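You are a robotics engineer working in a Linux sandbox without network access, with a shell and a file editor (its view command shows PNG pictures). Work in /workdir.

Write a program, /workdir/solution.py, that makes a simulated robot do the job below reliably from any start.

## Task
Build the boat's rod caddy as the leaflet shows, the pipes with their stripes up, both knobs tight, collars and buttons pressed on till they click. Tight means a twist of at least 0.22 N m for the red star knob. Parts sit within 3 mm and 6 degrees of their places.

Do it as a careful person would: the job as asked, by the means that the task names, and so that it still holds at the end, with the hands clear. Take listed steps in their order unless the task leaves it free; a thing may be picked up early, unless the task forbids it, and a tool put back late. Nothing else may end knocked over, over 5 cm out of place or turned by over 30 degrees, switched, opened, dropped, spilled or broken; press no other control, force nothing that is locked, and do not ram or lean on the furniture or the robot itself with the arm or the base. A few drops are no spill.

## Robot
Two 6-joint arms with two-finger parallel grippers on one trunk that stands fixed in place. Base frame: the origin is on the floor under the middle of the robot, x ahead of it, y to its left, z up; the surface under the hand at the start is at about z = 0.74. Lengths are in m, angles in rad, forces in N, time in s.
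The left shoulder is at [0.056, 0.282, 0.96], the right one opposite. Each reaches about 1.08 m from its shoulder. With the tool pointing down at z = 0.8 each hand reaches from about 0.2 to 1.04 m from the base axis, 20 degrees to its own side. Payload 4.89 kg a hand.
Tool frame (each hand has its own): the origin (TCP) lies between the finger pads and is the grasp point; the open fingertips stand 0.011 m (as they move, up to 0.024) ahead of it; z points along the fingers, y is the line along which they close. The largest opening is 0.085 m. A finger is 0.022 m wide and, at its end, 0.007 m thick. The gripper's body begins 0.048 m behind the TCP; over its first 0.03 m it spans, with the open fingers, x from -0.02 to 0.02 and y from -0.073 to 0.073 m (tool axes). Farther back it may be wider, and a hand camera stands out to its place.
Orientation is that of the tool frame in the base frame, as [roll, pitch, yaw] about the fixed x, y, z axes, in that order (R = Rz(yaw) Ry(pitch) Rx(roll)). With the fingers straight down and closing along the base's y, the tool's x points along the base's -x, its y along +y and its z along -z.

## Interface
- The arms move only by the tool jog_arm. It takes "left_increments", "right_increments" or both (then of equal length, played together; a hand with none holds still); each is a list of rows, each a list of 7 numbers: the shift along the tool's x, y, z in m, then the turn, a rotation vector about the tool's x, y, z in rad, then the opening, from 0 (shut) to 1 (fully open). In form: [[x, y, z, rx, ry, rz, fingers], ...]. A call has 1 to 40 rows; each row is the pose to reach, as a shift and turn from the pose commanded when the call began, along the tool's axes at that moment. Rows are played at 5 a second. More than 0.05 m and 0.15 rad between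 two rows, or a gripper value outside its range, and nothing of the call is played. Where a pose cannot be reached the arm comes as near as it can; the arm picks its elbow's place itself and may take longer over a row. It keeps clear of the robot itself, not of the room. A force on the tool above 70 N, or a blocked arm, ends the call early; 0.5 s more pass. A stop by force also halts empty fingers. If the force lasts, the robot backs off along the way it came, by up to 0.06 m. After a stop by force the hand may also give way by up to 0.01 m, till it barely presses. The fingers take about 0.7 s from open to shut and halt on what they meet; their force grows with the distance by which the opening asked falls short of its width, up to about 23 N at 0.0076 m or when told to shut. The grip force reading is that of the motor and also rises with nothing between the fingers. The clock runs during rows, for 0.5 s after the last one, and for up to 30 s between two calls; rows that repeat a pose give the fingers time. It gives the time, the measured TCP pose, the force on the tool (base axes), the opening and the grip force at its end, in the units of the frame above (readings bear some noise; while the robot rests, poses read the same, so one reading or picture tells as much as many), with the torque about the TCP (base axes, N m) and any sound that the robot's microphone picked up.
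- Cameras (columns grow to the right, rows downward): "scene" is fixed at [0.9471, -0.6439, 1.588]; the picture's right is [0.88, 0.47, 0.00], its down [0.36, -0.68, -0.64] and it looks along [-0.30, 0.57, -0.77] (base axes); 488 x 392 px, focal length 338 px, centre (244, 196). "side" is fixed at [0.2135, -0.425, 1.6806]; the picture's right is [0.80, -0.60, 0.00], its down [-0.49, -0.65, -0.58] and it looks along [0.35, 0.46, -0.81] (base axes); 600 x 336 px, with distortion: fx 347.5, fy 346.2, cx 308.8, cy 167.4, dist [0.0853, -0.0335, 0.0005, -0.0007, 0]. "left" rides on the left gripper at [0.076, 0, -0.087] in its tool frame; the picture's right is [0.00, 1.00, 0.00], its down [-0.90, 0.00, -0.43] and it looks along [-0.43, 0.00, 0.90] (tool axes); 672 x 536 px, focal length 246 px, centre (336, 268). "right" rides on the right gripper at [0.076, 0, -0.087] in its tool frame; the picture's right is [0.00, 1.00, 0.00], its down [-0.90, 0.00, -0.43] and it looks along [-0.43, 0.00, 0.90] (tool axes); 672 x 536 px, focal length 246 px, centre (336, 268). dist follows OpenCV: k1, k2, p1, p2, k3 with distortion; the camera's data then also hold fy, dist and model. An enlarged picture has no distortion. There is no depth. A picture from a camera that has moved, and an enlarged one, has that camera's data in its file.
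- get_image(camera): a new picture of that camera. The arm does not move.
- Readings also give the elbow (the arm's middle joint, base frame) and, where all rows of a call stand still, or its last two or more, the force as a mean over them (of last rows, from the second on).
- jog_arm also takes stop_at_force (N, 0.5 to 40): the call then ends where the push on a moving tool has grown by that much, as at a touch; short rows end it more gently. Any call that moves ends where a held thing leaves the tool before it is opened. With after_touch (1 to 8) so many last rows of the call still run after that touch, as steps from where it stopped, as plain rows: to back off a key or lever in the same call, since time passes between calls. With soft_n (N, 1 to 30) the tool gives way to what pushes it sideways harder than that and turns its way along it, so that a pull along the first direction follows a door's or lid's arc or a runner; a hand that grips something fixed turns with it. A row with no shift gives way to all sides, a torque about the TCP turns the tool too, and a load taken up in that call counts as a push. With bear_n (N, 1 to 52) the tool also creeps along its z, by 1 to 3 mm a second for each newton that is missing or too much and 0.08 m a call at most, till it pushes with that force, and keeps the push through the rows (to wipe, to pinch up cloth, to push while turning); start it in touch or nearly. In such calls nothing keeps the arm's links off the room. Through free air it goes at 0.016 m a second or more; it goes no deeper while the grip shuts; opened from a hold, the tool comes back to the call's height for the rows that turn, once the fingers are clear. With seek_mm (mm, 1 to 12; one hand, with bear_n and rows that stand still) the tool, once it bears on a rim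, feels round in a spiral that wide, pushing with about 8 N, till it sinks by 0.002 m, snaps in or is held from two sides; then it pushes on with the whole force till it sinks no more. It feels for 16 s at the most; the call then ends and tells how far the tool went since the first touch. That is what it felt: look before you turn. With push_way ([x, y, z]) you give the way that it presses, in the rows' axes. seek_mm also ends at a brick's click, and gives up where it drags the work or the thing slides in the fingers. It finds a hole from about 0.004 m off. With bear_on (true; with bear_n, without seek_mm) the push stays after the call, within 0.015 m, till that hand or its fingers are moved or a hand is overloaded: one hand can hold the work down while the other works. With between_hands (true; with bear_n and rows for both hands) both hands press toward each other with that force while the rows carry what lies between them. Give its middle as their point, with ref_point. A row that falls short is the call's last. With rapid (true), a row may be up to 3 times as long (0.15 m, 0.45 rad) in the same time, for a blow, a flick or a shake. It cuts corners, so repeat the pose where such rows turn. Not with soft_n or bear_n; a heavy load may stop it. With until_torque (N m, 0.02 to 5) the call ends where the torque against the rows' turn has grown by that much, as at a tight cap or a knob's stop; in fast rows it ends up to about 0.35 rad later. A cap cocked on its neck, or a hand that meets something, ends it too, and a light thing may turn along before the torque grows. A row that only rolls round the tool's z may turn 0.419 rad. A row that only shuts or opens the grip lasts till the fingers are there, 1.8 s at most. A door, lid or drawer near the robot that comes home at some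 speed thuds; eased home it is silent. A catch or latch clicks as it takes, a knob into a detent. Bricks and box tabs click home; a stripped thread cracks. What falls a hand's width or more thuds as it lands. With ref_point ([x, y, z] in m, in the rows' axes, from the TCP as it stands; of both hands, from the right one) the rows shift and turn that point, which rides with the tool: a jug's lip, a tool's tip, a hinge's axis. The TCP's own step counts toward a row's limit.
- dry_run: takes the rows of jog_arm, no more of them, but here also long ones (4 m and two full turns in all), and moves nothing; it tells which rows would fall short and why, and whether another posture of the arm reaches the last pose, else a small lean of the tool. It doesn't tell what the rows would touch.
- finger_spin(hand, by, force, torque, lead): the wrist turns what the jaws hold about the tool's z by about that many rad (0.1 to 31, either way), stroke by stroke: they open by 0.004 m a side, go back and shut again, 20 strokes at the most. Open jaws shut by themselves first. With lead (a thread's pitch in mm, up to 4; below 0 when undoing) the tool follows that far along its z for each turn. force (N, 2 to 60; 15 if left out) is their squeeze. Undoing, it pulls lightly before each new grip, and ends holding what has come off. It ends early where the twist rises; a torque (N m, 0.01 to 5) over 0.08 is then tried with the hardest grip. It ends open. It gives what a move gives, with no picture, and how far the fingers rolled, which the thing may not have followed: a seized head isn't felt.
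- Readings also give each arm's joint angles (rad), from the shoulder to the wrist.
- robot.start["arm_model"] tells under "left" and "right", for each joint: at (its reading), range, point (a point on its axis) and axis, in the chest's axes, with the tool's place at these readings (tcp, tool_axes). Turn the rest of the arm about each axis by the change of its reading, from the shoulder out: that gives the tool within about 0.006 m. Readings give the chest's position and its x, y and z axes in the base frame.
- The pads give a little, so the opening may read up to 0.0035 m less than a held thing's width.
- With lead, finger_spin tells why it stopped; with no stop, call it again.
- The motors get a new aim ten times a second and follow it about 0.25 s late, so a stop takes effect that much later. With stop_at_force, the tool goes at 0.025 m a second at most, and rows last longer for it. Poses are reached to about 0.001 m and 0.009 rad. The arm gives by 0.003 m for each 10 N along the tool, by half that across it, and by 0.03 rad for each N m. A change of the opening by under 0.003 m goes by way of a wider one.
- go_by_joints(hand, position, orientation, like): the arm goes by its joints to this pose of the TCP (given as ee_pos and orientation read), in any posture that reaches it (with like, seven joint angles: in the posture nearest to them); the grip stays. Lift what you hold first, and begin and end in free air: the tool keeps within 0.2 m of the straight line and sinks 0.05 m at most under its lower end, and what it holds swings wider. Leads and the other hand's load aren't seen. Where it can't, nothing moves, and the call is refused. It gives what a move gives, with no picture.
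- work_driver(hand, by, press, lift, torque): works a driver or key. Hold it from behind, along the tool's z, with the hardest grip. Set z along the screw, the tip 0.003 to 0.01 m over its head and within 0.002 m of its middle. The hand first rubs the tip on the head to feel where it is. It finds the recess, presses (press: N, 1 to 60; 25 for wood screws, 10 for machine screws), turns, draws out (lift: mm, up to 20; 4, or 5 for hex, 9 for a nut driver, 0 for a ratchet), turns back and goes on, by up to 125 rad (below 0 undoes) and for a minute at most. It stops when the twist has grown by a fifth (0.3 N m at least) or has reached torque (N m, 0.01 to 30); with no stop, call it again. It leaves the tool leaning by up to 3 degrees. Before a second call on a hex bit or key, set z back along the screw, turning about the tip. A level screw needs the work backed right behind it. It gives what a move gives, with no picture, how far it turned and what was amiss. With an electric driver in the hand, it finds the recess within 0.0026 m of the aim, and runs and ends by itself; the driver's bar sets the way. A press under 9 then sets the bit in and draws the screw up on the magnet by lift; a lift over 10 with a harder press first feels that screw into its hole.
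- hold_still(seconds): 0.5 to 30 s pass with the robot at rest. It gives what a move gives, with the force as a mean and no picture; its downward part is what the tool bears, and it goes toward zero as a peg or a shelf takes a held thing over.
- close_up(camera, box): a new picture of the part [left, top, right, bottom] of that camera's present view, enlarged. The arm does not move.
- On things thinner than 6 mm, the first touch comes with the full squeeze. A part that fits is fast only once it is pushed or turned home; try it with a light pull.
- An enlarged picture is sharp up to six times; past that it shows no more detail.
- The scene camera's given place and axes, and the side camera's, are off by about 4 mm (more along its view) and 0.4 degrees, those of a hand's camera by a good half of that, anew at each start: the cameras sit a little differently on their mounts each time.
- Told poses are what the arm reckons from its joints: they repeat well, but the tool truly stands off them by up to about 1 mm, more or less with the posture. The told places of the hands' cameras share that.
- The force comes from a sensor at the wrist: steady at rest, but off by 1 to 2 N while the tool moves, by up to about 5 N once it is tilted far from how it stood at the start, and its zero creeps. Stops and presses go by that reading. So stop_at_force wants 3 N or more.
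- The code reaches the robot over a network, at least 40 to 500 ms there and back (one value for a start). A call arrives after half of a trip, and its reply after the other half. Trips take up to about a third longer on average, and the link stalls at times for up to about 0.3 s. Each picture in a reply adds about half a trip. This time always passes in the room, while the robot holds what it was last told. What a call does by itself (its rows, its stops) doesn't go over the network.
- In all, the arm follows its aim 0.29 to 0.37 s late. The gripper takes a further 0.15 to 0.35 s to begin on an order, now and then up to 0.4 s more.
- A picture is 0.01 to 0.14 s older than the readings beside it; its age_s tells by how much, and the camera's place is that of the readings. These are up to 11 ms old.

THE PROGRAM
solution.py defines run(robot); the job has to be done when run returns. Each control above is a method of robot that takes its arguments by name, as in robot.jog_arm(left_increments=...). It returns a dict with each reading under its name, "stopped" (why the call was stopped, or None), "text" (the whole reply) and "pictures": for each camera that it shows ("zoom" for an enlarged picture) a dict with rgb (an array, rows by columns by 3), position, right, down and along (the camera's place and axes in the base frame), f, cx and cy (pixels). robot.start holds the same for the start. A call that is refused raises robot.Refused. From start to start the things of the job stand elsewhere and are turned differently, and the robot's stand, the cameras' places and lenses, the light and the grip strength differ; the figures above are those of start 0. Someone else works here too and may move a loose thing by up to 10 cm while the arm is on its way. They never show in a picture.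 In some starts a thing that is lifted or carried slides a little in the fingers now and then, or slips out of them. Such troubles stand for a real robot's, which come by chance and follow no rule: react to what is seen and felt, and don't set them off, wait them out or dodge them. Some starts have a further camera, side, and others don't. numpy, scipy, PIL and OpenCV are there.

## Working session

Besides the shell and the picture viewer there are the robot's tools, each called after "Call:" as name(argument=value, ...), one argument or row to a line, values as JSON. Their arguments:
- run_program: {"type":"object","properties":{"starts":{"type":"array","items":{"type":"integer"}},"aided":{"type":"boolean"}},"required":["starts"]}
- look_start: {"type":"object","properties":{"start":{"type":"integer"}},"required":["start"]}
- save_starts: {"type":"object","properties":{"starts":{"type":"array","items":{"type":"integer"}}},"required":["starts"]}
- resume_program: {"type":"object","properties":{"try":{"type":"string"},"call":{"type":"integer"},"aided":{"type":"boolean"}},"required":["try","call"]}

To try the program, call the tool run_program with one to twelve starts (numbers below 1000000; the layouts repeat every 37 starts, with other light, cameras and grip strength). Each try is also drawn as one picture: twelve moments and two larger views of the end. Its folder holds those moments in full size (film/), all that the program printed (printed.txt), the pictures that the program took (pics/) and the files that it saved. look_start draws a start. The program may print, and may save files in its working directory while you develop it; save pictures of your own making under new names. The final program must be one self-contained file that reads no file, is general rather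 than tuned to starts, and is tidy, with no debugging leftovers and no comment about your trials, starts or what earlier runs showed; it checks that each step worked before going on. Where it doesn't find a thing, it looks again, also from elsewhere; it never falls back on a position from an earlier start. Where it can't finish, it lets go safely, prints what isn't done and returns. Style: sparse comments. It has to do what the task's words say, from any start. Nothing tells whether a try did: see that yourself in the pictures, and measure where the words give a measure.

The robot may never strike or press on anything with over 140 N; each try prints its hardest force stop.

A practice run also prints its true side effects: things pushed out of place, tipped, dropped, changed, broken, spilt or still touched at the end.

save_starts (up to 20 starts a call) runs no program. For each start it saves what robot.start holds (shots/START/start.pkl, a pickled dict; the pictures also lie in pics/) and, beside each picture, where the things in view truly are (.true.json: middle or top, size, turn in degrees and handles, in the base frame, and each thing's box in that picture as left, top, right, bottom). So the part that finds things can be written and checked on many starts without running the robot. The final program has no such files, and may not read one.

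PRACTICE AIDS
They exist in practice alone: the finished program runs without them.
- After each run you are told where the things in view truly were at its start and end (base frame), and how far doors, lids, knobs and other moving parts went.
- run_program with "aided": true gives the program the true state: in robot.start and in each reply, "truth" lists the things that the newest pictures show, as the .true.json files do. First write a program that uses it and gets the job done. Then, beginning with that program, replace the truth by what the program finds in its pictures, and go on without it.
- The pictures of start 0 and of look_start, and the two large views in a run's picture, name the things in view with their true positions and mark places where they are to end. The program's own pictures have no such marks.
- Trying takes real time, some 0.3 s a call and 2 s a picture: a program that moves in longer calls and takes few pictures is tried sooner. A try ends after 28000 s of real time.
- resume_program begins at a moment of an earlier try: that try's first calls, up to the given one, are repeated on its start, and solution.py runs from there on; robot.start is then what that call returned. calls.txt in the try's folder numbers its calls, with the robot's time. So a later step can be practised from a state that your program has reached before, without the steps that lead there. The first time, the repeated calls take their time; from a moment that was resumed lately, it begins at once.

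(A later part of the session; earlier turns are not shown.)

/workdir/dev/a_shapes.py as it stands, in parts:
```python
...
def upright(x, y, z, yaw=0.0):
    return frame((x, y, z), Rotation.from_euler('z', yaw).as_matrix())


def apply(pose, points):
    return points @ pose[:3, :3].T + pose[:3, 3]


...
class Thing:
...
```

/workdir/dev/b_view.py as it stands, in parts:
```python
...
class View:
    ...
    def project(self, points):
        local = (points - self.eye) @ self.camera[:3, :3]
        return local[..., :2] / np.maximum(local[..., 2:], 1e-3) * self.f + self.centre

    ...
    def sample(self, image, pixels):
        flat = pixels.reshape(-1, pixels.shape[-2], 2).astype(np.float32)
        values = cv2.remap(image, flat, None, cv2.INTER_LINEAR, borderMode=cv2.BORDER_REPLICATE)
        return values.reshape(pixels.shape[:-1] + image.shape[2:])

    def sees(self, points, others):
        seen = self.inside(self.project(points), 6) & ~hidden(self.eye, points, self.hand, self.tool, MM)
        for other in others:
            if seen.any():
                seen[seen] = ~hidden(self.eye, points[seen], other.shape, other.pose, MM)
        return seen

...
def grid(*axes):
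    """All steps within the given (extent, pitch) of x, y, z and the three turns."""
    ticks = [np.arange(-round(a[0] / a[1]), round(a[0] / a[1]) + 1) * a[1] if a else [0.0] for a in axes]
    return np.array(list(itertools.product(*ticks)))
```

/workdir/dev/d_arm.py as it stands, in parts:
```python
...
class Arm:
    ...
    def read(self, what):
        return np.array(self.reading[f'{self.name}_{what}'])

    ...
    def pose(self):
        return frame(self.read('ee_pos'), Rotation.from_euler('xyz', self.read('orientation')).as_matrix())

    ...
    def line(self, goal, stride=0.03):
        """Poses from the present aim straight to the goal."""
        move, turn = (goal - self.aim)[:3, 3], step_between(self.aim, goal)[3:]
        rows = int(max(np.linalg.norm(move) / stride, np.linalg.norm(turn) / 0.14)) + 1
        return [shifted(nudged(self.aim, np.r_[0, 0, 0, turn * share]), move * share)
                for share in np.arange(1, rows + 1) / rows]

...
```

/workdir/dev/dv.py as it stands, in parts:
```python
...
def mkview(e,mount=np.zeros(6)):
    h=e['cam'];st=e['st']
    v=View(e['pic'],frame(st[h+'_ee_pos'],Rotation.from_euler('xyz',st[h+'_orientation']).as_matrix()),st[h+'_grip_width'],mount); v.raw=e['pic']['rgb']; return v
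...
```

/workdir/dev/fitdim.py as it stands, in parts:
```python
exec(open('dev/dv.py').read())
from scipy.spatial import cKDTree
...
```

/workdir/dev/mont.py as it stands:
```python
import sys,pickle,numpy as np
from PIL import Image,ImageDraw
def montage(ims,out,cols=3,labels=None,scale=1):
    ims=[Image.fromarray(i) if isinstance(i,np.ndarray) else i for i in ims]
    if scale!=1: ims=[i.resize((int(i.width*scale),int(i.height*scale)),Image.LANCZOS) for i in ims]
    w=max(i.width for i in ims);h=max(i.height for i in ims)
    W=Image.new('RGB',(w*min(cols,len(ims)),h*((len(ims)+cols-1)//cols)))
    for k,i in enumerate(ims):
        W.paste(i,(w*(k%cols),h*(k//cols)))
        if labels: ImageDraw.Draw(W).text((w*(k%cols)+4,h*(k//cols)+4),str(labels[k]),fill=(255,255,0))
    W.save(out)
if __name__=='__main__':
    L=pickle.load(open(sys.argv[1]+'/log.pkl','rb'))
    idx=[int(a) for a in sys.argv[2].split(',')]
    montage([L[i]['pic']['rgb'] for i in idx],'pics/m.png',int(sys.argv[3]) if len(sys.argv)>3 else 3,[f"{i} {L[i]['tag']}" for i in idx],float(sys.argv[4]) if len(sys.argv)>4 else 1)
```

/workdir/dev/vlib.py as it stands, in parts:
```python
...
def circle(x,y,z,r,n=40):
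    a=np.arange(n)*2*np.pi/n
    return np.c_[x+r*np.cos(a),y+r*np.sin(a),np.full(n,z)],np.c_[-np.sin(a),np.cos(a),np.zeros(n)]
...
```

Call:
run_program(
  starts=[0,1,2,3,5,6,8,10,12,14,15,19],
  aided=true,
)

```text
start 0: the program ran to its end; ended at 46 s after 26 calls; force stops 0; side effects: none; picture: runs/014_start0/film.png
truly, at the start (base frame, m): blue butt cup middle [0.577, -0.296, 0.754], turned 98.0 degrees; white rod pipe middle [0.622, 0.328, 0.822], turned 57.0 degrees; blue butt cup middle [0.869, -0.422, 0.754], turned 109.0 degrees; white rod pipe middle [0.829, 0.488, 0.822], turned -104.0 degrees; blue butt cup middle [0.804, -0.274, 0.754], turned -9.0 degrees; white rod pipe middle [0.91, 0.248, 0.822], turned 105.0 degrees; black post middle [0.921, 0.074, 0.782], turned 5.0 degrees; black post middle [0.725, -0.303, 0.782], turned -154.0 degrees; holed yoke board middle [0.837, 0.042, 0.746], turned -90.0 degrees; green pliers sheath middle [0.628, -0.412, 0.78], turned -50.0 degrees; orange lure cup middle [0.923, -0.136, 0.776], turned 74.0 degrees; flared collar middle [0.575, 0.182, 0.753], turned -59.0 degrees; yellow leash button middle [0.605, 0.461, 0.749], turned -142.0 degrees; flared collar middle [0.736, 0.41, 0.753], turned 59.0 degrees; yellow leash button middle [0.571, 0.011, 0.749], turned 60.0 degrees; flared collar middle [0.878, 0.361, 0.753], turned 73.0 degrees
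truly, at the end (base frame, m): blue butt cup middle [0.577, -0.296, 0.754], turned 98.0 degrees; white rod pipe middle [0.622, 0.328, 0.822], turned 57.0 degrees; blue butt cup middle [0.869, -0.422, 0.754], turned 109.0 degrees; white rod pipe middle [0.829, 0.488, 0.822], turned -104.0 degrees; blue butt cup middle [0.804, -0.274, 0.754], turned -9.0 degrees; white rod pipe middle [0.91, 0.248, 0.822], turned 105.0 degrees; black post middle [0.921, 0.074, 0.782], turned 5.0 degrees; black post middle [0.725, -0.303, 0.782], turned -154.0 degrees; holed yoke board middle [0.837, 0.042, 0.746], turned -90.0 degrees; green pliers sheath middle [0.628, -0.412, 0.78], turned -50.0 degrees; orange lure cup middle [0.923, -0.136, 0.776], turned 74.0 degrees; flared collar middle [0.575, 0.182, 0.753], turned -59.0 degrees; yellow leash button middle [0.605, 0.461, 0.749], turned -142.0 degrees; flared collar middle [0.736, 0.41, 0.753], turned 59.0 degrees; yellow leash button middle [0.571, 0.011, 0.749], turned 60.0 degrees; flared collar middle [0.878, 0.361, 0.753], turned 73.0 degrees

start 1: the program ran to its end; ended at 44 s after 26 calls; force stops 0; side effects: none; picture: runs/014_start1/film.png
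truly, at the start (base frame, m): blue butt cup middle [0.871, -0.198, 0.754], turned 101.0 degrees; white rod pipe middle [0.697, 0.404, 0.822], turned -1.0 degrees; blue butt cup middle [0.792, -0.319, 0.754], turned 105.0 degrees; white rod pipe middle [0.686, 0.478, 0.822], turned 130.0 degrees; blue butt cup middle [0.678, -0.324, 0.754], turned 6.0 degrees; white rod pipe middle [0.763, 0.423, 0.822], turned 55.0 degrees; black post middle [0.628, 0.028, 0.782], turned -175.0 degrees; black post middle [0.611, -0.116, 0.782], turned -26.0 degrees; holed yoke board middle [0.878, 0.216, 0.746], turned -89.0 degrees; green pliers sheath middle [0.636, -0.235, 0.78], turned -172.0 degrees; orange lure cup middle [0.793, -0.234, 0.776], turned 105.0 degrees; flared collar middle [0.627, 0.383, 0.753], turned -1.0 degrees; yellow leash button middle [0.614, 0.274, 0.749], turned 43.0 degrees; flared collar middle [0.825, 0.543, 0.753], turned -69.0 degrees; yellow leash button middle [0.813, 0.192, 0.749], turned 40.0 degrees; flared collar middle [0.597, 0.504, 0.753], turned 165.0 degrees
truly, at the end (base frame, m): blue butt cup middle [0.871, -0.198, 0.754], turned 101.0 degrees; white rod pipe middle [0.697, 0.404, 0.822], turned -1.0 degrees; blue butt cup middle [0.792, -0.319, 0.754], turned 105.0 degrees; white rod pipe middle [0.686, 0.478, 0.822], turned 130.0 degrees; blue butt cup middle [0.678, -0.324, 0.754], turned 6.0 degrees; white rod pipe middle [0.763, 0.423, 0.822], turned 55.0 degrees; black post middle [0.628, 0.028, 0.782], turned -175.0 degrees; black post middle [0.611, -0.116, 0.782], turned -26.0 degrees; holed yoke board middle [0.878, 0.216, 0.746], turned -89.0 degrees; green pliers sheath middle [0.636, -0.235, 0.78], turned -172.0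 degrees; orange lure cup middle [0.793, -0.234, 0.776], turned 105.0 degrees; flared collar middle [0.627, 0.383, 0.753], turned -1.0 degrees; yellow leash button middle [0.614, 0.274, 0.749], turned 43.0 degrees; flared collar middle [0.825, 0.543, 0.753], turned -69.0 degrees; yellow leash button middle [0.813, 0.192, 0.749], turned 40.0 degrees; flared collar middle [0.597, 0.504, 0.753], turned 165.0 degrees

start 2: the program ran to its end; ended at 44 s after 26 calls; force stops 0; side effects: none; picture: runs/014_start2/film.png
truly, at the start (base frame, m): blue butt cup middle [0.909, -0.195, 0.754], turned 63.0 degrees; white rod pipe middle [0.998, 0.451, 0.822], turned -56.0 degrees; blue butt cup middle [0.715, -0.065, 0.754], turned -72.0 degrees; white rod pipe middle [0.857, 0.557, 0.822], turned 123.0 degrees; blue butt cup middle [0.799, -0.238, 0.754], turned 73.0 degrees; white rod pipe middle [0.965, 0.531, 0.822], turned 93.0 degrees; black post middle [0.914, -0.113, 0.782], turned 149.0 degrees; black post middle [0.664, 0.051, 0.782], turned 87.0 degrees; holed yoke board middle [0.983, 0.144, 0.746], turned -95.0 degrees; green pliers sheath middle [0.989, -0.22, 0.78], turned -156.0 degrees; orange lure cup middle [0.829, -0.146, 0.776], turned -17.0 degrees; flared collar middle [0.72, 0.208, 0.753], turned 91.0 degrees; yellow leash button middle [0.728, 0.554, 0.749], turned -112.0 degrees; flared collar middle [0.753, 0.479, 0.753], turned 40.0 degrees; yellow leash button middle [0.87, 0.463, 0.749], turned 73.0 degrees; flared collar middle [0.7, 0.642, 0.753], turned 136.0 degrees
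truly, at the end (base frame, m): blue butt cup middle [0.909, -0.195, 0.754], turned 63.0 degrees; white rod pipe middle [0.998, 0.451, 0.822], turned -56.0 degrees; blue butt cup middle [0.715, -0.065, 0.754], turned -72.0 degrees; white rod pipe middle [0.857, 0.557, 0.822], turned 123.0 degrees; blue butt cup middle [0.799, -0.238, 0.754], turned 73.0 degrees; white rod pipe middle [0.965, 0.531, 0.822], turned 93.0 degrees; black post middle [0.914, -0.113, 0.782], turned 149.0 degrees; black post middle [0.664, 0.051, 0.782], turned 87.0 degrees; holed yoke board middle [0.983, 0.144, 0.746], turned -95.0 degrees; green pliers sheath middle [0.989, -0.22, 0.78], turned -156.0 degrees; orange lure cup middle [0.829, -0.146, 0.776], turned -17.0 degrees; flared collar middle [0.72, 0.208, 0.753], turned 91.0 degrees; yellow leash button middle [0.728, 0.554, 0.749], turned -112.0 degrees; flared collar middle [0.753, 0.479, 0.753], turned 40.0 degrees; yellow leash button middle [0.87, 0.463, 0.749], turned 73.0 degrees; flared collar middle [0.7, 0.642, 0.753], turned 136.0 degrees

start 3: the program ran to its end; ended at 46 s after 26 calls; force stops 0; side effects: none; picture: runs/014_start3/film.png
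truly, at the start (base frame, m): blue butt cup middle [0.793, -0.243, 0.754], turned 3.0 degrees; white rod pipe middle [0.815, 0.617, 0.822], turned -176.0 degrees; blue butt cup middle [0.835, -0.077, 0.754], turned -66.0 degrees; white rod pipe middle [0.72, 0.58, 0.822], turned 160.0 degrees; blue butt cup middle [0.664, -0.302, 0.754], turned 14.0 degrees; white rod pipe middle [0.648, 0.664, 0.822], turned 70.0 degrees; black post middle [0.607, 0.03, 0.782], turned 51.0 degrees; black post middle [0.895, -0.15, 0.782], turned -81.0 degrees; holed yoke board middle [0.852, 0.202, 0.746], turned -91.0 degrees; green pliers sheath middle [0.601, -0.033, 0.78], turned -4.0 degrees; orange lure cup middle [0.744, -0.129, 0.776], turned -39.0 degrees; flared collar middle [0.7, 0.477, 0.753], turned -7.0 degrees; yellow leash button middle [0.591, 0.376, 0.749], turned 156.0 degrees; flared collar middle [0.801, 0.501, 0.753], turned -42.0 degrees; yellow leash button middle [0.624, 0.473, 0.749], turned 42.0 degrees; flared collar middle [0.637, 0.569, 0.753], turned -48.0 degrees
truly, at the end (base frame, m): blue butt cup middle [0.793, -0.243, 0.754], turned 3.0 degrees; white rod pipe middle [0.815, 0.617, 0.822], turned -176.0 degrees; blue butt cup middle [0.835, -0.077, 0.754], turned -66.0 degrees; white rod pipe middle [0.72, 0.58, 0.822], turned 160.0 degrees; blue butt cup middle [0.664, -0.302, 0.754], turned 14.0 degrees; white rod pipe middle [0.648, 0.664, 0.822], turned 70.0 degrees; black post middle [0.607, 0.03, 0.782], turned 51.0 degrees; black post middle [0.895, -0.15, 0.782], turned -81.0 degrees; holed yoke board middle [0.852, 0.202, 0.746], turned -91.0 degrees; green pliers sheath middle [0.601, -0.033, 0.78], turned -4.0 degrees; orange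 lure cup middle [0.744, -0.129, 0.776], turned -39.0 degrees; flared collar middle [0.7, 0.477, 0.753], turned -7.0 degrees; yellow leash button middle [0.591, 0.376, 0.749], turned 156.0 degrees; flared collar middle [0.801, 0.501, 0.753], turned -42.0 degrees; yellow leash button middle [0.624, 0.473, 0.749], turned 42.0 degrees; flared collar middle [0.637, 0.569, 0.753], turned -48.0 degrees

start 5: the program ran to its end; ended at 49 s after 26 calls; force stops 0; side effects: none; picture: runs/014_start5/film.png
truly, at the start (base frame, m): blue butt cup middle [0.649, -0.191, 0.754], turned -21.0 degrees; white rod pipe middle [0.576, 0.137, 0.822], turned -179.0 degrees; blue butt cup middle [0.545, -0.318, 0.754], turned -66.0 degrees; white rod pipe middle [0.583, 0.203, 0.822], turned -61.0 degrees; blue butt cup middle [0.929, -0.2, 0.754], turned 86.0 degrees; white rod pipe middle [0.784, 0.472, 0.822], turned -77.0 degrees; black post middle [0.797, -0.265, 0.782], turned -123.0 degrees; black post middle [0.619, -0.01, 0.782], turned -54.0 degrees; holed yoke board middle [0.842, 0.112, 0.746], turned -90.0 degrees; green pliers sheath middle [0.934, -0.312, 0.78], turned 125.0 degrees; orange lure cup middle [0.643, -0.277, 0.776], turned 74.0 degrees; flared collar middle [0.642, 0.401, 0.753], turned -126.0 degrees; yellow leash button middle [0.64, 0.225, 0.749], turned -90.0 degrees; flared collar middle [0.656, 0.536, 0.753], turned -28.0 degrees; yellow leash button middle [0.585, 0.046, 0.749], turned -69.0 degrees; flared collar middle [0.817, 0.394, 0.753], turned -4.0 degrees
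truly, at the end (base frame, m): blue butt cup middle [0.649, -0.191, 0.754], turned -21.0 degrees; white rod pipe middle [0.576, 0.137, 0.822], turned -179.0 degrees; blue butt cup middle [0.545, -0.318, 0.754], turned -66.0 degrees; white rod pipe middle [0.583, 0.203, 0.822], turned -61.0 degrees; blue butt cup middle [0.929, -0.2, 0.754], turned 86.0 degrees; white rod pipe middle [0.784, 0.472, 0.822], turned -77.0 degrees; black post middle [0.797, -0.265, 0.782], turned -123.0 degrees; black post middle [0.619, -0.01, 0.782], turned -54.0 degrees; holed yoke board middle [0.842, 0.112, 0.746], turned -90.0 degrees; green pliers sheath middle [0.934, -0.312, 0.78], turned 125.0 degrees; orange lure cup middle [0.643, -0.277, 0.776], turned 74.0 degrees; flared collar middle [0.642, 0.401, 0.753], turned -126.0 degrees; yellow leash button middle [0.64, 0.225, 0.749], turned -90.0 degrees; flared collar middle [0.656, 0.536, 0.753], turned -28.0 degrees; yellow leash button middle [0.585, 0.046, 0.749], turned -69.0 degrees; flared collar middle [0.817, 0.394, 0.753], turned -4.0 degrees

start 6: the program ran to its end; ended at 47 s after 26 calls; force stops 0; side effects: none; picture: runs/014_start6/film.png
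truly, at the start (base frame, m): blue butt cup middle [0.704, -0.194, 0.754], turned 92.0 degrees; white rod pipe middle [0.783, 0.422, 0.822], turned -93.0 degrees; blue butt cup middle [0.81, -0.239, 0.754], turned 169.0 degrees; white rod pipe middle [0.797, 0.604, 0.822], turned 165.0 degrees; blue butt cup middle [1.057, -0.087, 0.754], turned -177.0 degrees; white rod pipe middle [0.998, 0.479, 0.822], turned -168.0 degrees; black post middle [0.776, -0.171, 0.782], turned 123.0 degrees; black post middle [0.703, -0.042, 0.782], turned -76.0 degrees; holed yoke board middle [0.951, 0.154, 0.746], turned -92.0 degrees; green pliers sheath middle [0.696, -0.284, 0.78], turned -177.0 degrees; orange lure cup middle [0.948, -0.254, 0.776], turned -150.0 degrees; flared collar middle [0.699, 0.458, 0.753], turned -35.0 degrees; yellow leash button middle [0.862, 0.412, 0.749], turned 69.0 degrees; flared collar middle [0.901, 0.539, 0.753], turned 36.0 degrees; yellow leash button middle [0.965, 0.412, 0.749], turned 12.0 degrees; flared collar middle [0.694, 0.569, 0.753], turned 73.0 degrees
truly, at the end (base frame, m): blue butt cup middle [0.704, -0.194, 0.754], turned 92.0 degrees; white rod pipe middle [0.783, 0.422, 0.822], turned -93.0 degrees; blue butt cup middle [0.81, -0.239, 0.754], turned 169.0 degrees; white rod pipe middle [0.797, 0.604, 0.822], turned 165.0 degrees; blue butt cup middle [1.057, -0.087, 0.754], turned -177.0 degrees; white rod pipe middle [0.998, 0.479, 0.822], turned -168.0 degrees; black post middle [0.776, -0.171, 0.782], turned 123.0 degrees; black post middle [0.703, -0.042, 0.782], turned -76.0 degrees; holed yoke board middle [0.951, 0.154, 0.746], turned -92.0 degrees; green pliers sheath middle [0.696, -0.284, 0.78], turned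 -177.0 degrees; orange lure cup middle [0.948, -0.254, 0.776], turned -150.0 degrees; flared collar middle [0.699, 0.458, 0.753], turned -35.0 degrees; yellow leash button middle [0.862, 0.412, 0.749], turned 69.0 degrees; flared collar middle [0.901, 0.539, 0.753], turned 36.0 degrees; yellow leash button middle [0.965, 0.412, 0.749], turned 12.0 degrees; flared collar middle [0.694, 0.569, 0.753], turned 73.0 degrees

start 8: the program ran to its end; ended at 47 s after 26 calls; force stops 0; side effects: none; picture: runs/014_start8/film.png
truly, at the start (base frame, m): blue butt cup middle [0.736, -0.412, 0.754], turned 169.0 degrees; white rod pipe middle [0.898, 0.454, 0.822], turned 110.0 degrees; blue butt cup middle [0.663, -0.177, 0.754], turned 113.0 degrees; white rod pipe middle [0.731, 0.556, 0.822], turned -65.0 degrees; blue butt cup middle [0.662, -0.307, 0.754], turned -87.0 degrees; white rod pipe middle [0.817, 0.375, 0.822], turned -34.0 degrees; black post middle [0.664, -0.039, 0.782], turned 168.0 degrees; black post middle [0.747, -0.184, 0.782], turned -42.0 degrees; holed yoke board middle [0.886, 0.108, 0.746], turned -91.0 degrees; green pliers sheath middle [0.885, -0.178, 0.78], turned -177.0 degrees; orange lure cup middle [0.745, -0.303, 0.776], turned -112.0 degrees; flared collar middle [0.621, 0.298, 0.753], turned 70.0 degrees; yellow leash button middle [0.969, 0.239, 0.749], turned 92.0 degrees; flared collar middle [0.702, 0.471, 0.753], turned 108.0 degrees; yellow leash button middle [0.752, 0.391, 0.749], turned 33.0 degrees; flared collar middle [0.621, 0.499, 0.753], turned -174.0 degrees
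truly, at the end (base frame, m): blue butt cup middle [0.736, -0.412, 0.754], turned 169.0 degrees; white rod pipe middle [0.898, 0.454, 0.822], turned 110.0 degrees; blue butt cup middle [0.663, -0.177, 0.754], turned 113.0 degrees; white rod pipe middle [0.731, 0.556, 0.822], turned -65.0 degrees; blue butt cup middle [0.662, -0.307, 0.754], turned -87.0 degrees; white rod pipe middle [0.817, 0.375, 0.822], turned -34.0 degrees; black post middle [0.664, -0.039, 0.782], turned 168.0 degrees; black post middle [0.747, -0.184, 0.782], turned -42.0 degrees; holed yoke board middle [0.886, 0.108, 0.746], turned -91.0 degrees; green pliers sheath middle [0.885, -0.178, 0.78], turned -177.0 degrees; orange lure cup middle [0.745, -0.303, 0.776], turned -112.0 degrees; flared collar middle [0.621, 0.298, 0.753], turned 70.0 degrees; yellow leash button middle [0.969, 0.239, 0.749], turned 92.0 degrees; flared collar middle [0.702, 0.471, 0.753], turned 108.0 degrees; yellow leash button middle [0.752, 0.391, 0.749], turned 33.0 degrees; flared collar middle [0.621, 0.499, 0.753], turned -174.0 degrees

start 10: the program ran to its end; ended at 44 s after 26 calls; force stops 0; side effects: none; picture: runs/014_start10/film.png
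truly, at the start (base frame, m): blue butt cup middle [0.645, -0.166, 0.754], turned 83.0 degrees; white rod pipe middle [0.814, 0.505, 0.822], turned -115.0 degrees; blue butt cup middle [0.702, -0.276, 0.754], turned 114.0 degrees; white rod pipe middle [0.668, 0.51, 0.822], turned -23.0 degrees; blue butt cup middle [0.621, -0.296, 0.754], turned 73.0 degrees; white rod pipe middle [0.873, 0.417, 0.822], turned 175.0 degrees; black post middle [0.634, -0.061, 0.782], turned 12.0 degrees; black post middle [0.877, -0.169, 0.782], turned 175.0 degrees; holed yoke board middle [0.887, 0.142, 0.746], turned -90.0 degrees; green pliers sheath middle [0.795, -0.156, 0.78], turned 112.0 degrees; orange lure cup middle [0.971, -0.038, 0.776], turned 166.0 degrees; flared collar middle [0.625, 0.371, 0.753], turned 101.0 degrees; yellow leash button middle [0.644, 0.453, 0.749], turned 121.0 degrees; flared collar middle [0.721, 0.423, 0.753], turned 158.0 degrees; yellow leash button middle [0.654, 0.083, 0.749], turned 75.0 degrees; flared collar middle [0.768, 0.605, 0.753], turned 178.0 degrees
truly, at the end (base frame, m): blue butt cup middle [0.645, -0.166, 0.754], turned 83.0 degrees; white rod pipe middle [0.814, 0.505, 0.822], turned -115.0 degrees; blue butt cup middle [0.702, -0.276, 0.754], turned 114.0 degrees; white rod pipe middle [0.668, 0.51, 0.822], turned -23.0 degrees; blue butt cup middle [0.621, -0.296, 0.754], turned 73.0 degrees; white rod pipe middle [0.873, 0.417, 0.822], turned 175.0 degrees; black post middle [0.634, -0.061, 0.782], turned 12.0 degrees; black post middle [0.877, -0.169, 0.782], turned 175.0 degrees; holed yoke board middle [0.887, 0.142, 0.746], turned -90.0 degrees; green pliers sheath middle [0.795, -0.156, 0.78], turned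 112.0 degrees; orange lure cup middle [0.971, -0.038, 0.776], turned 166.0 degrees; flared collar middle [0.625, 0.371, 0.753], turned 101.0 degrees; yellow leash button middle [0.644, 0.453, 0.749], turned 121.0 degrees; flared collar middle [0.721, 0.423, 0.753], turned 158.0 degrees; yellow leash button middle [0.654, 0.083, 0.749], turned 75.0 degrees; flared collar middle [0.768, 0.605, 0.753], turned 178.0 degrees

start 12: the program ran to its end; ended at 49 s after 26 calls; force stops 0; side effects: none; picture: runs/014_start12/film.png
truly, at the start (base frame, m): blue butt cup middle [0.883, -0.052, 0.754], turned 70.0 degrees; white rod pipe middle [0.606, 0.262, 0.822], turned 1.0 degrees; blue butt cup middle [0.646, -0.084, 0.754], turned 108.0 degrees; white rod pipe middle [0.559, 0.492, 0.822], turned 3.0 degrees; blue butt cup middle [0.898, -0.244, 0.754], turned 88.0 degrees; white rod pipe middle [0.961, 0.482, 0.822], turned 72.0 degrees; black post middle [0.644, -0.225, 0.782], turned -70.0 degrees; black post middle [0.907, 0.18, 0.782], turned 131.0 degrees; holed yoke board middle [0.832, 0.216, 0.746], turned -90.0 degrees; green pliers sheath middle [0.563, -0.014, 0.78], turned -157.0 degrees; orange lure cup middle [0.591, 0.166, 0.776], turned -164.0 degrees; flared collar middle [0.562, 0.368, 0.753], turned -91.0 degrees; yellow leash button middle [0.913, 0.369, 0.749], turned 33.0 degrees; flared collar middle [0.662, 0.47, 0.753], turned -74.0 degrees; yellow leash button middle [0.668, 0.562, 0.749], turned -111.0 degrees; flared collar middle [0.592, 0.609, 0.753], turned -114.0 degrees
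truly, at the end (base frame, m): blue butt cup middle [0.883, -0.052, 0.754], turned 70.0 degrees; white rod pipe middle [0.606, 0.262, 0.822], turned 1.0 degrees; blue butt cup middle [0.646, -0.084, 0.754], turned 108.0 degrees; white rod pipe middle [0.559, 0.492, 0.822], turned 3.0 degrees; blue butt cup middle [0.898, -0.244, 0.754], turned 88.0 degrees; white rod pipe middle [0.961, 0.482, 0.822], turned 72.0 degrees; black post middle [0.644, -0.225, 0.782], turned -70.0 degrees; black post middle [0.907, 0.18, 0.782], turned 131.0 degrees; holed yoke board middle [0.832, 0.216, 0.746], turned -90.0 degrees; green pliers sheath middle [0.563, -0.014, 0.78], turned -157.0 degrees; orange lure cup middle [0.591, 0.166, 0.776], turned -164.0 degrees; flared collar middle [0.562, 0.368, 0.753], turned -91.0 degrees; yellow leash button middle [0.913, 0.369, 0.749], turned 33.0 degrees; flared collar middle [0.662, 0.47, 0.753], turned -74.0 degrees; yellow leash button middle [0.668, 0.562, 0.749], turned -111.0 degrees; flared collar middle [0.592, 0.609, 0.753], turned -114.0 degrees

start 14: the program ran to its end; ended at 44 s after 26 calls; force stops 0; side effects: none; picture: runs/014_start14/film.png
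truly, at the start (base frame, m): blue butt cup middle [0.593, -0.067, 0.754], turned -77.0 degrees; white rod pipe middle [0.607, 0.104, 0.822], turned 43.0 degrees; blue butt cup middle [0.639, -0.145, 0.754], turned -123.0 degrees; white rod pipe middle [0.599, 0.61, 0.822], turned 164.0 degrees; blue butt cup middle [0.902, -0.271, 0.754], turned -36.0 degrees; white rod pipe middle [0.932, 0.284, 0.822], turned 72.0 degrees; black post middle [0.843, -0.2, 0.782], turned 24.0 degrees; black post middle [0.762, -0.305, 0.782], turned 18.0 degrees; holed yoke board middle [0.837, 0.142, 0.746], turned -90.0 degrees; green pliers sheath middle [0.666, -0.249, 0.78], turned 71.0 degrees; orange lure cup middle [0.646, -0.351, 0.776], turned 14.0 degrees; flared collar middle [0.727, 0.551, 0.753], turned 179.0 degrees; yellow leash button middle [0.617, 0.217, 0.749], turned 166.0 degrees; flared collar middle [0.735, 0.432, 0.753], turned -69.0 degrees; yellow leash button middle [0.907, 0.06, 0.749], turned 100.0 degrees; flared collar middle [0.913, 0.438, 0.753], turned 105.0 degrees
truly, at the end (base frame, m): blue butt cup middle [0.593, -0.067, 0.754], turned -77.0 degrees; white rod pipe middle [0.607, 0.104, 0.822], turned 43.0 degrees; blue butt cup middle [0.639, -0.145, 0.754], turned -123.0 degrees; white rod pipe middle [0.599, 0.61, 0.822], turned 164.0 degrees; blue butt cup middle [0.902, -0.271, 0.754], turned -36.0 degrees; white rod pipe middle [0.932, 0.284, 0.822], turned 72.0 degrees; black post middle [0.843, -0.2, 0.782], turned 24.0 degrees; black post middle [0.762, -0.305, 0.782], turned 18.0 degrees; holed yoke board middle [0.837, 0.142, 0.746], turned -90.0 degrees; green pliers sheath middle [0.666, -0.249, 0.78], turned 71.0 degrees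; orange lure cup middle [0.646, -0.351, 0.776], turned 14.0 degrees; flared collar middle [0.727, 0.551, 0.753], turned 179.0 degrees; yellow leash button middle [0.617, 0.217, 0.749], turned 166.0 degrees; flared collar middle [0.735, 0.432, 0.753], turned -69.0 degrees; yellow leash button middle [0.907, 0.06, 0.749], turned 100.0 degrees; flared collar middle [0.913, 0.438, 0.753], turned 105.0 degrees

start 15: the program ran to its end; ended at 42 s after 26 calls; force stops 0; side effects: none; picture: runs/014_start15/film.png
truly, at the start (base frame, m): blue butt cup middle [0.693, 0.051, 0.754], turned 140.0 degrees; white rod pipe middle [0.724, 0.531, 0.822], turned -10.0 degrees; blue butt cup middle [0.93, -0.26, 0.754], turned -6.0 degrees; white rod pipe middle [0.709, 0.609, 0.822], turned 101.0 degrees; blue butt cup middle [0.728, -0.217, 0.754], turned 45.0 degrees; white rod pipe middle [0.999, 0.548, 0.822], turned -50.0 degrees; black post middle [0.706, -0.147, 0.782], turned -6.0 degrees; black post middle [0.891, -0.179, 0.782], turned -6.0 degrees; holed yoke board middle [0.939, 0.153, 0.746], turned -87.0 degrees; green pliers sheath middle [0.826, -0.152, 0.78], turned -165.0 degrees; orange lure cup middle [0.739, -0.337, 0.776], turned 50.0 degrees; flared collar middle [0.686, 0.34, 0.753], turned -78.0 degrees; yellow leash button middle [0.778, 0.473, 0.749], turned -65.0 degrees; flared collar middle [0.925, 0.485, 0.753], turned 0.0 degrees; yellow leash button middle [1.008, 0.057, 0.749], turned 86.0 degrees; flared collar middle [0.843, 0.453, 0.753], turned -122.0 degrees
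truly, at the end (base frame, m): blue butt cup middle [0.693, 0.051, 0.754], turned 140.0 degrees; white rod pipe middle [0.724, 0.531, 0.822], turned -10.0 degrees; blue butt cup middle [0.93, -0.26, 0.754], turned -6.0 degrees; white rod pipe middle [0.709, 0.609, 0.822], turned 101.0 degrees; blue butt cup middle [0.728, -0.217, 0.754], turned 45.0 degrees; white rod pipe middle [0.999, 0.548, 0.822], turned -50.0 degrees; black post middle [0.706, -0.147, 0.782], turned -6.0 degrees; black post middle [0.891, -0.179, 0.782], turned -6.0 degrees; holed yoke board middle [0.939, 0.153, 0.746], turned -87.0 degrees; green pliers sheath middle [0.826, -0.152, 0.78], turned -165.0 degrees; orange lure cup middle [0.739, -0.337, 0.776], turned 50.0 degrees; flared collar middle [0.686, 0.34, 0.753], turned -78.0 degrees; yellow leash button middle [0.778, 0.473, 0.749], turned -65.0 degrees; flared collar middle [0.925, 0.485, 0.753], turned 0.0 degrees; yellow leash button middle [1.008, 0.057, 0.749], turned 86.0 degrees; flared collar middle [0.843, 0.453, 0.753], turned -122.0 degrees

start 19: the program ran to its end; ended at 46 s after 26 calls; force stops 0; side effects: none; picture: runs/014_start19/film.png
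truly, at the start (base frame, m): blue butt cup middle [0.611, -0.01, 0.754], turned -70.0 degrees; white rod pipe middle [0.605, 0.339, 0.822], turned 76.0 degrees; blue butt cup middle [0.667, -0.143, 0.754], turned 139.0 degrees; white rod pipe middle [0.909, 0.499, 0.822], turned -87.0 degrees; blue butt cup middle [0.579, -0.162, 0.754], turned 87.0 degrees; white rod pipe middle [0.594, 0.418, 0.822], turned 4.0 degrees; black post middle [0.812, -0.002, 0.782], turned -17.0 degrees; black post middle [0.8, -0.159, 0.782], turned 78.0 degrees; holed yoke board middle [0.829, 0.256, 0.746], turned -90.0 degrees; green pliers sheath middle [0.8, -0.218, 0.78], turned 33.0 degrees; orange lure cup middle [0.71, -0.263, 0.776], turned -148.0 degrees; flared collar middle [0.842, 0.641, 0.753], turned -1.0 degrees; yellow leash button middle [0.546, -0.03, 0.749], turned 111.0 degrees; flared collar middle [0.67, 0.497, 0.753], turned 28.0 degrees; yellow leash button middle [0.589, 0.234, 0.749], turned 147.0 degrees; flared collar middle [0.726, 0.652, 0.753], turned 72.0 degrees
truly, at the end (base frame, m): blue butt cup middle [0.611, -0.01, 0.754], turned -70.0 degrees; white rod pipe middle [0.605, 0.339, 0.822], turned 76.0 degrees; blue butt cup middle [0.667, -0.143, 0.754], turned 139.0 degrees; white rod pipe middle [0.909, 0.499, 0.822], turned -87.0 degrees; blue butt cup middle [0.579, -0.162, 0.754], turned 87.0 degrees; white rod pipe middle [0.594, 0.418, 0.822], turned 4.0 degrees; black post middle [0.812, -0.002, 0.782], turned -17.0 degrees; black post middle [0.8, -0.159, 0.782], turned 78.0 degrees; holed yoke board middle [0.829, 0.256, 0.746], turned -90.0 degrees; green pliers sheath middle [0.8, -0.218, 0.78], turned 33.0 degrees; orange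 lure cup middle [0.71, -0.263, 0.776], turned -148.0 degrees; flared collar middle [0.842, 0.641, 0.753], turned -1.0 degrees; yellow leash button middle [0.546, -0.03, 0.749], turned 111.0 degrees; flared collar middle [0.67, 0.497, 0.753], turned 28.0 degrees; yellow leash button middle [0.589, 0.234, 0.749], turned 147.0 degrees; flared collar middle [0.726, 0.652, 0.753], turned 72.0 degrees
```

```bash
cd /workdir; ls runs
```

```text
002_start0
003_start0
004_start0
005_start0
006_start0
007_start0
008_start0
009_start0
010_start0
011_start0
012_start0
013_start0
014_start0
014_start1
014_start10
014_start12
014_start14
014_start15
014_start19
014_start2
014_start3
014_start5
014_start6
014_start8
```

```bash
cd /workdir; python3 dev/mont.py runs/014_start2 0,1,2,3,4,5,6,7,8,9,10,11 4 0.62
```

```text
(no output)
```

View /workdir/pics/m.png

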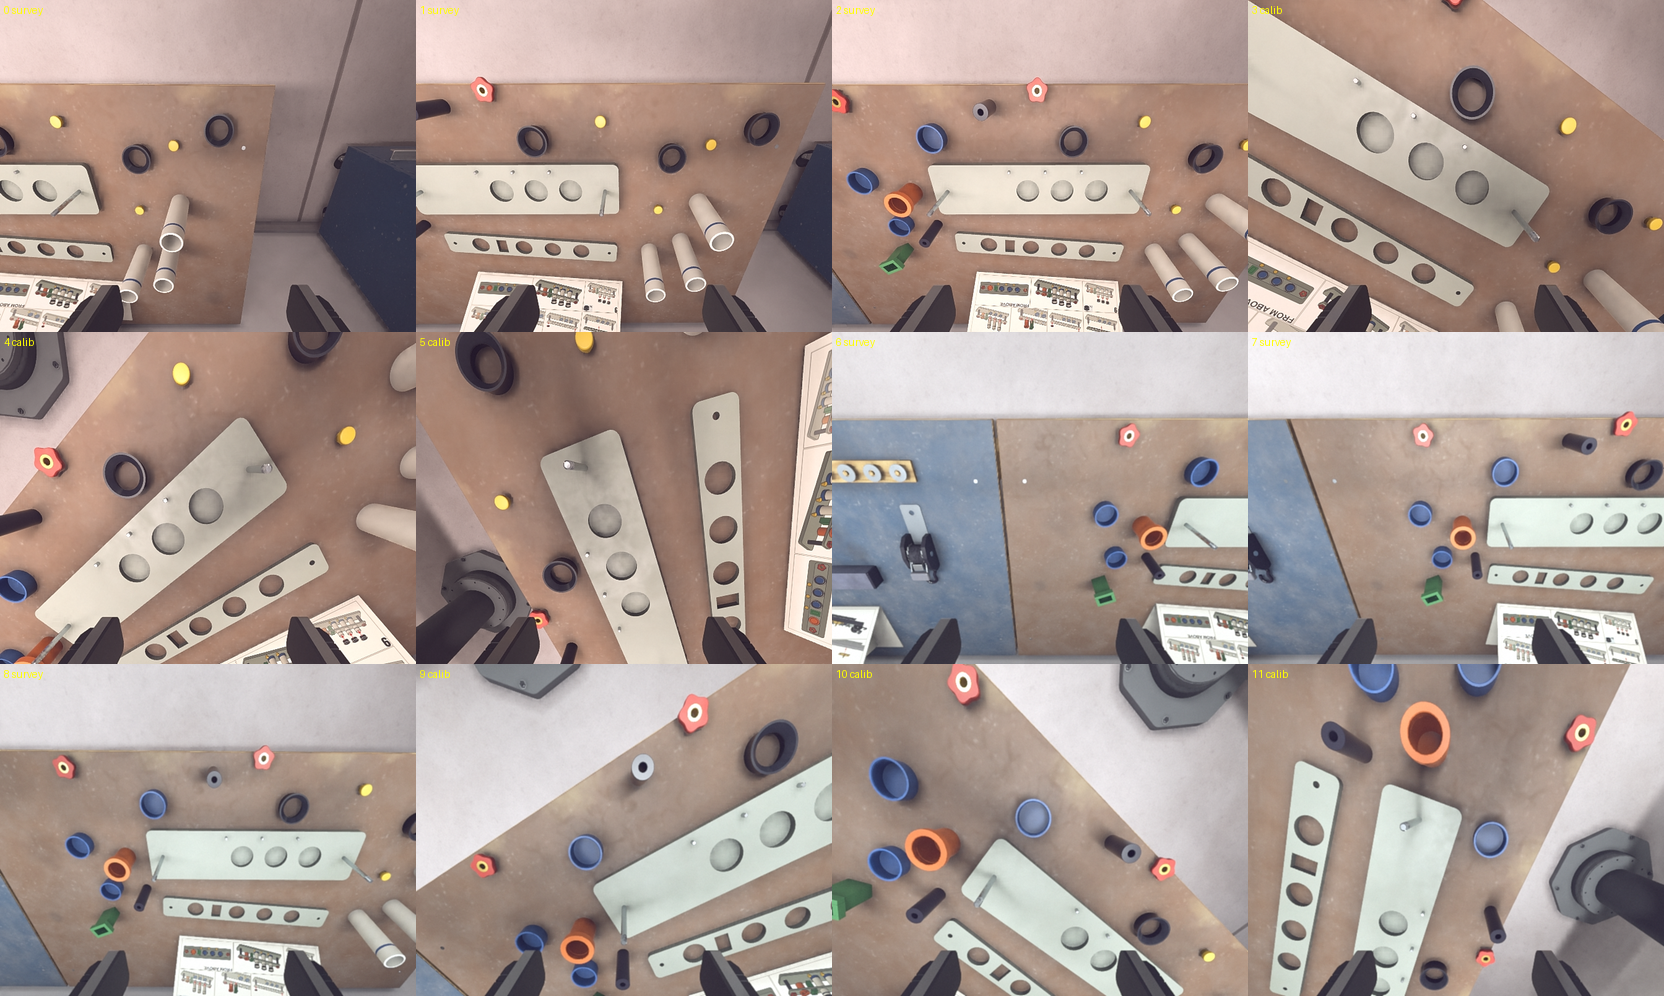

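```bash
cd /workdir; cat >> dev/dv.py <<'E'
KN={'butt cup':'cup','pipe':'pipe','post':'post','yoke':'yoke','sheath':'sheath','lure':'lure','collar':'collar','button':'button'}
def truth_things(T):
    out=[]
    for t in T:
        k=[v for n,v in KN.items() if n in t['name']]
        if k: out.append(Thing(k[0],upright(*t['centre'][:2],t['foot_top_z'][0],np.radians(t['yaw']+90))))
    return out
STARTS=[0,1,2,3,5,6,8,10,12,14,15,19]
def sv(s):
    return pickle.load(open(f'/workdir/runs/014_start{s}/log.pkl','rb')),truth_things(pickle.load(open(f'/workdir/runs/014_start{s}/truth.pkl','rb')))
E
cat > dev/t.py <<'E'
exec(open('dev/dv.py').read())
import collections
rng=np.random.default_rng(0); D=collections.defaultdict(list)
G=np.array([(x,y,.74) for x in np.arange(.62,1.0,.01) for y in np.arange(-.3,.6,.01)])
for s in STARTS:
    L,T=sv(s)
    for cam in('left','right'):
        vs=[mkview(e) for e in L if e['cam']==cam]
        tab=np.median(np.vstack([v.sample(v.rgb,v.project(G[v.sees(G,[])])) for v in vs[:3]]),0)
        print(s,cam,tab,end='; ')
        for v in vs:
            F=np.log((v.rgb+4)/(tab+4)); F=np.dstack([F[...,0]-F[...,1],F[...,2]-F[...,1],F[...,1]])
            g=G[v.sees(G,T)]; g=g[abs(g[:,0]-T[8].pose[0,3]+.06)>.14][::15]; 
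            if len(g): D['table'].append(v.sample(F,v.project(g)))
            for t in T:
                if t.kind=='yoke': P=np.array([(x,y,.012) for x in(-.015,0,.015) for y in(.17,.087,.012,-.18)])
                else:
                    r={'button':.004,'post':.005,'sheath':.007,'collar':.022}.get(t.kind,.013); a=rng.uniform(0,6.3,12)
                    P=np.c_[r*np.cos(a),r*np.sin(a),rng.uniform(.4 if t.kind!='button' else .8,.9,12)*t.shape.height]
                P=apply(t.pose,P); P=P[v.sees(P,[o for o in T if o is not t])]
                if len(P): D[t.kind].append(v.sample(F,v.project(P)))
            c=v.rgb; m=(F[...,0]>0.35)&(F[...,1]>0.05)&(F[...,0]+F[...,2]>0.1)
            if m.any(): D['knob?'].append(F[m][::40])
import matplotlib; matplotlib.use('Agg'); import matplotlib.pyplot as plt
f,ax=plt.subplots(1,2,figsize=(16,8))
col=dict(table='brown',cup='b',pipe='violet',post='k',collar='gray',yoke='c',sheath='g',lure='orange',button='y'); col['knob?']='r'
for k,d in D.items():
    d=np.vstack(d); d=d[rng.permutation(len(d))[:1500]]
    ax[0].scatter(d[:,0],d[:,1],s=2,c=col[k]); ax[1].scatter(d[:,1]-d[:,0],d[:,2],s=2,c=col[k])
for a in ax:a.grid()
plt.tight_layout(); plt.savefig('pics/m.png',dpi=90)
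E
python3 dev/t.py
```

```text
0 left [137.62 114.11 102.54]; 0 right [164.17 130.57 114.53]; 1 left [133.72 115.14 104.14]; 1 right [152.67 128.69 117.02]; 2 left [175.3  139.12 121.59]; 2 right [170.   148.82 136.28]; 3 left [143.55 121.07 108.78]; 3 right [154.71 130.66 117.83]; 5 left [120.6  102.82  96.55]; 5 right [135.8  112.15 103.43]; 6 left [132.66 108.73  96.97]; 6 right [137.58 115.68 103.63]; 8 left [137.41 113.18  96.1 ]; 8 right [152.09 129.84 110.33]; 10 left [86.03 72.25 66.81]; 10 right [109.38  89.64  80.6 ]; 12 left [159.75 142.11 135.45]; 12 right [160.3  141.47 133.3 ]; 14 left [154.99 119.78 103.74]; 14 right [144.42 119.85 110.43]; 15 left [140.14 116.96 105.04]; 15 right [145.38 126.36 120.33]; 19 left [155.93 134.76 125.62]; 19 right [158.49 124.94 109.35]; Traceback (most recent call last):
  File "/workdir/dev/t.py", line 24, in <module>
    import matplotlib; matplotlib.use('Agg'); import matplotlib.pyplot as plt
    ^^^^^^^^^^^^^^^^^
ModuleNotFoundError: No module named 'matplotlib'
```

View /workdir/pics/m.png

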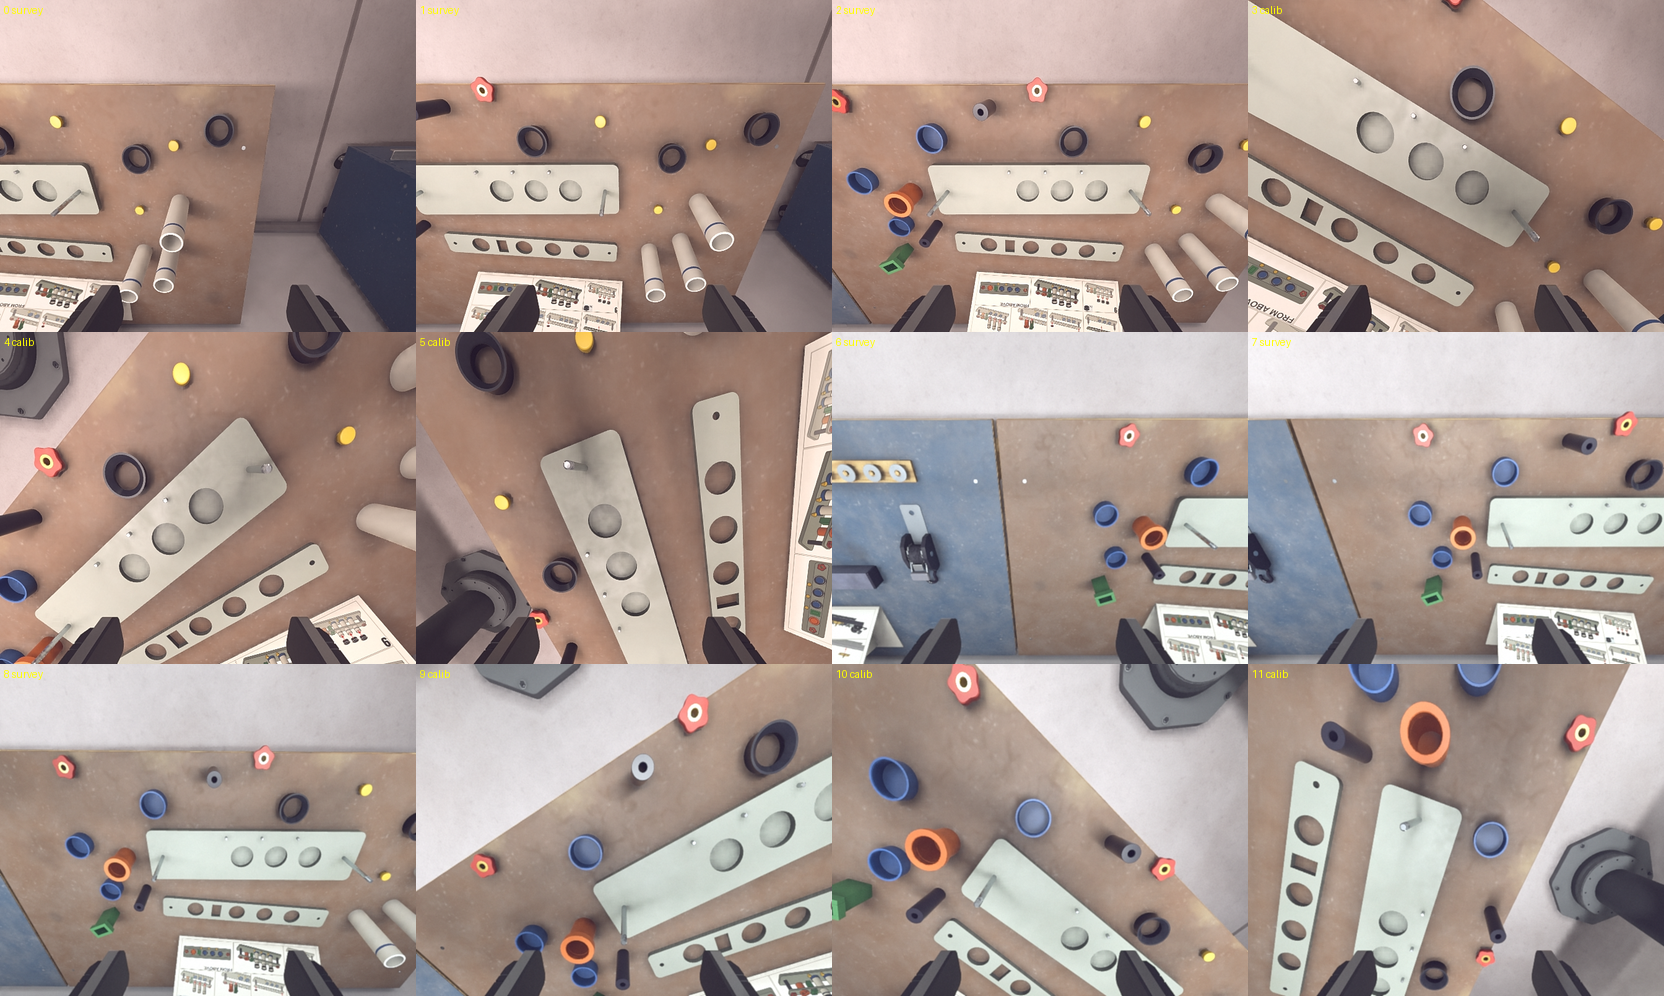

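```bash
cd /workdir; python3 - <<'E'
s=open('dev/t.py').read()
s=s[:s.index('import matplotlib')].replace("print(s,cam,tab,end='; ')","pass")+'''
im=np.full((640,1280,3),255,np.uint8)
col=dict(table=(140,80,30),cup=(0,0,255),pipe=(230,100,230),post=(0,0,0),collar=(120,120,120),yoke=(0,200,200),sheath=(0,160,0),lure=(255,150,0),button=(200,200,0)); col['knob?']=(255,0,0)
for x0 in(320,960):
    for t in np.arange(-1,1.1,.25):
        cv2.line(im,(int(x0+t*280),0),(int(x0+t*280),640),(220,220,220) if t else (100,100,100)); cv2.line(im,(x0-300,int(320-t*280)),(x0+300,int(320-t*280)),(220,220,220) if t else (100,100,100))
for k,d in D.items():
    d=np.vstack(d); d=d[rng.permutation(len(d))[:1500]]
    for a,b,l in d:
        cv2.circle(im,(int(320+a*280),int(320-b*280)),1,col[k],-1); cv2.circle(im,(int(960+(b-a)*280),int(320-l*140)),1,col[k],-1)
    print(k,np.percentile(d,[10,50,90],axis=0).T.ravel())
montage([im],'pics/m.png')
'''
open('dev/t.py','w').write(s)
E
python3 dev/t.py
```

```text
table [-0.12  0.    0.03 -0.02  0.    0.05 -0.16 -0.01  0.34]
pipe [-0.15 -0.12 -0.09  0.04  0.06  0.15 -0.38  0.18  0.45]
yoke [-0.18 -0.18 -0.17  0.02  0.04  0.05  0.33  0.41  0.49]
button [-0.15 -0.03  0.01 -0.76 -0.61 -0.39  0.34  0.56  0.66]
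collar [-0.1  -0.06 -0.    0.18  0.34  0.41 -1.11 -0.9  -0.47]
post [-0.13 -0.03  0.03  0.16  0.31  0.41 -1.12 -0.92 -0.23]
knob? [ 0.37  0.46  0.59  0.05  0.06  0.08 -0.37 -0.13  0.04]
cup [-0.37 -0.29 -0.22  0.29  0.45  0.56 -0.89 -0.38 -0.05]
lure [ 0.24  0.43  0.51 -0.31 -0.17  0.18 -1.09 -0.45  0.16]
sheath [-0.55 -0.47 -0.27 -0.22 -0.14  0.18 -1.01 -0.31  0.28]
```

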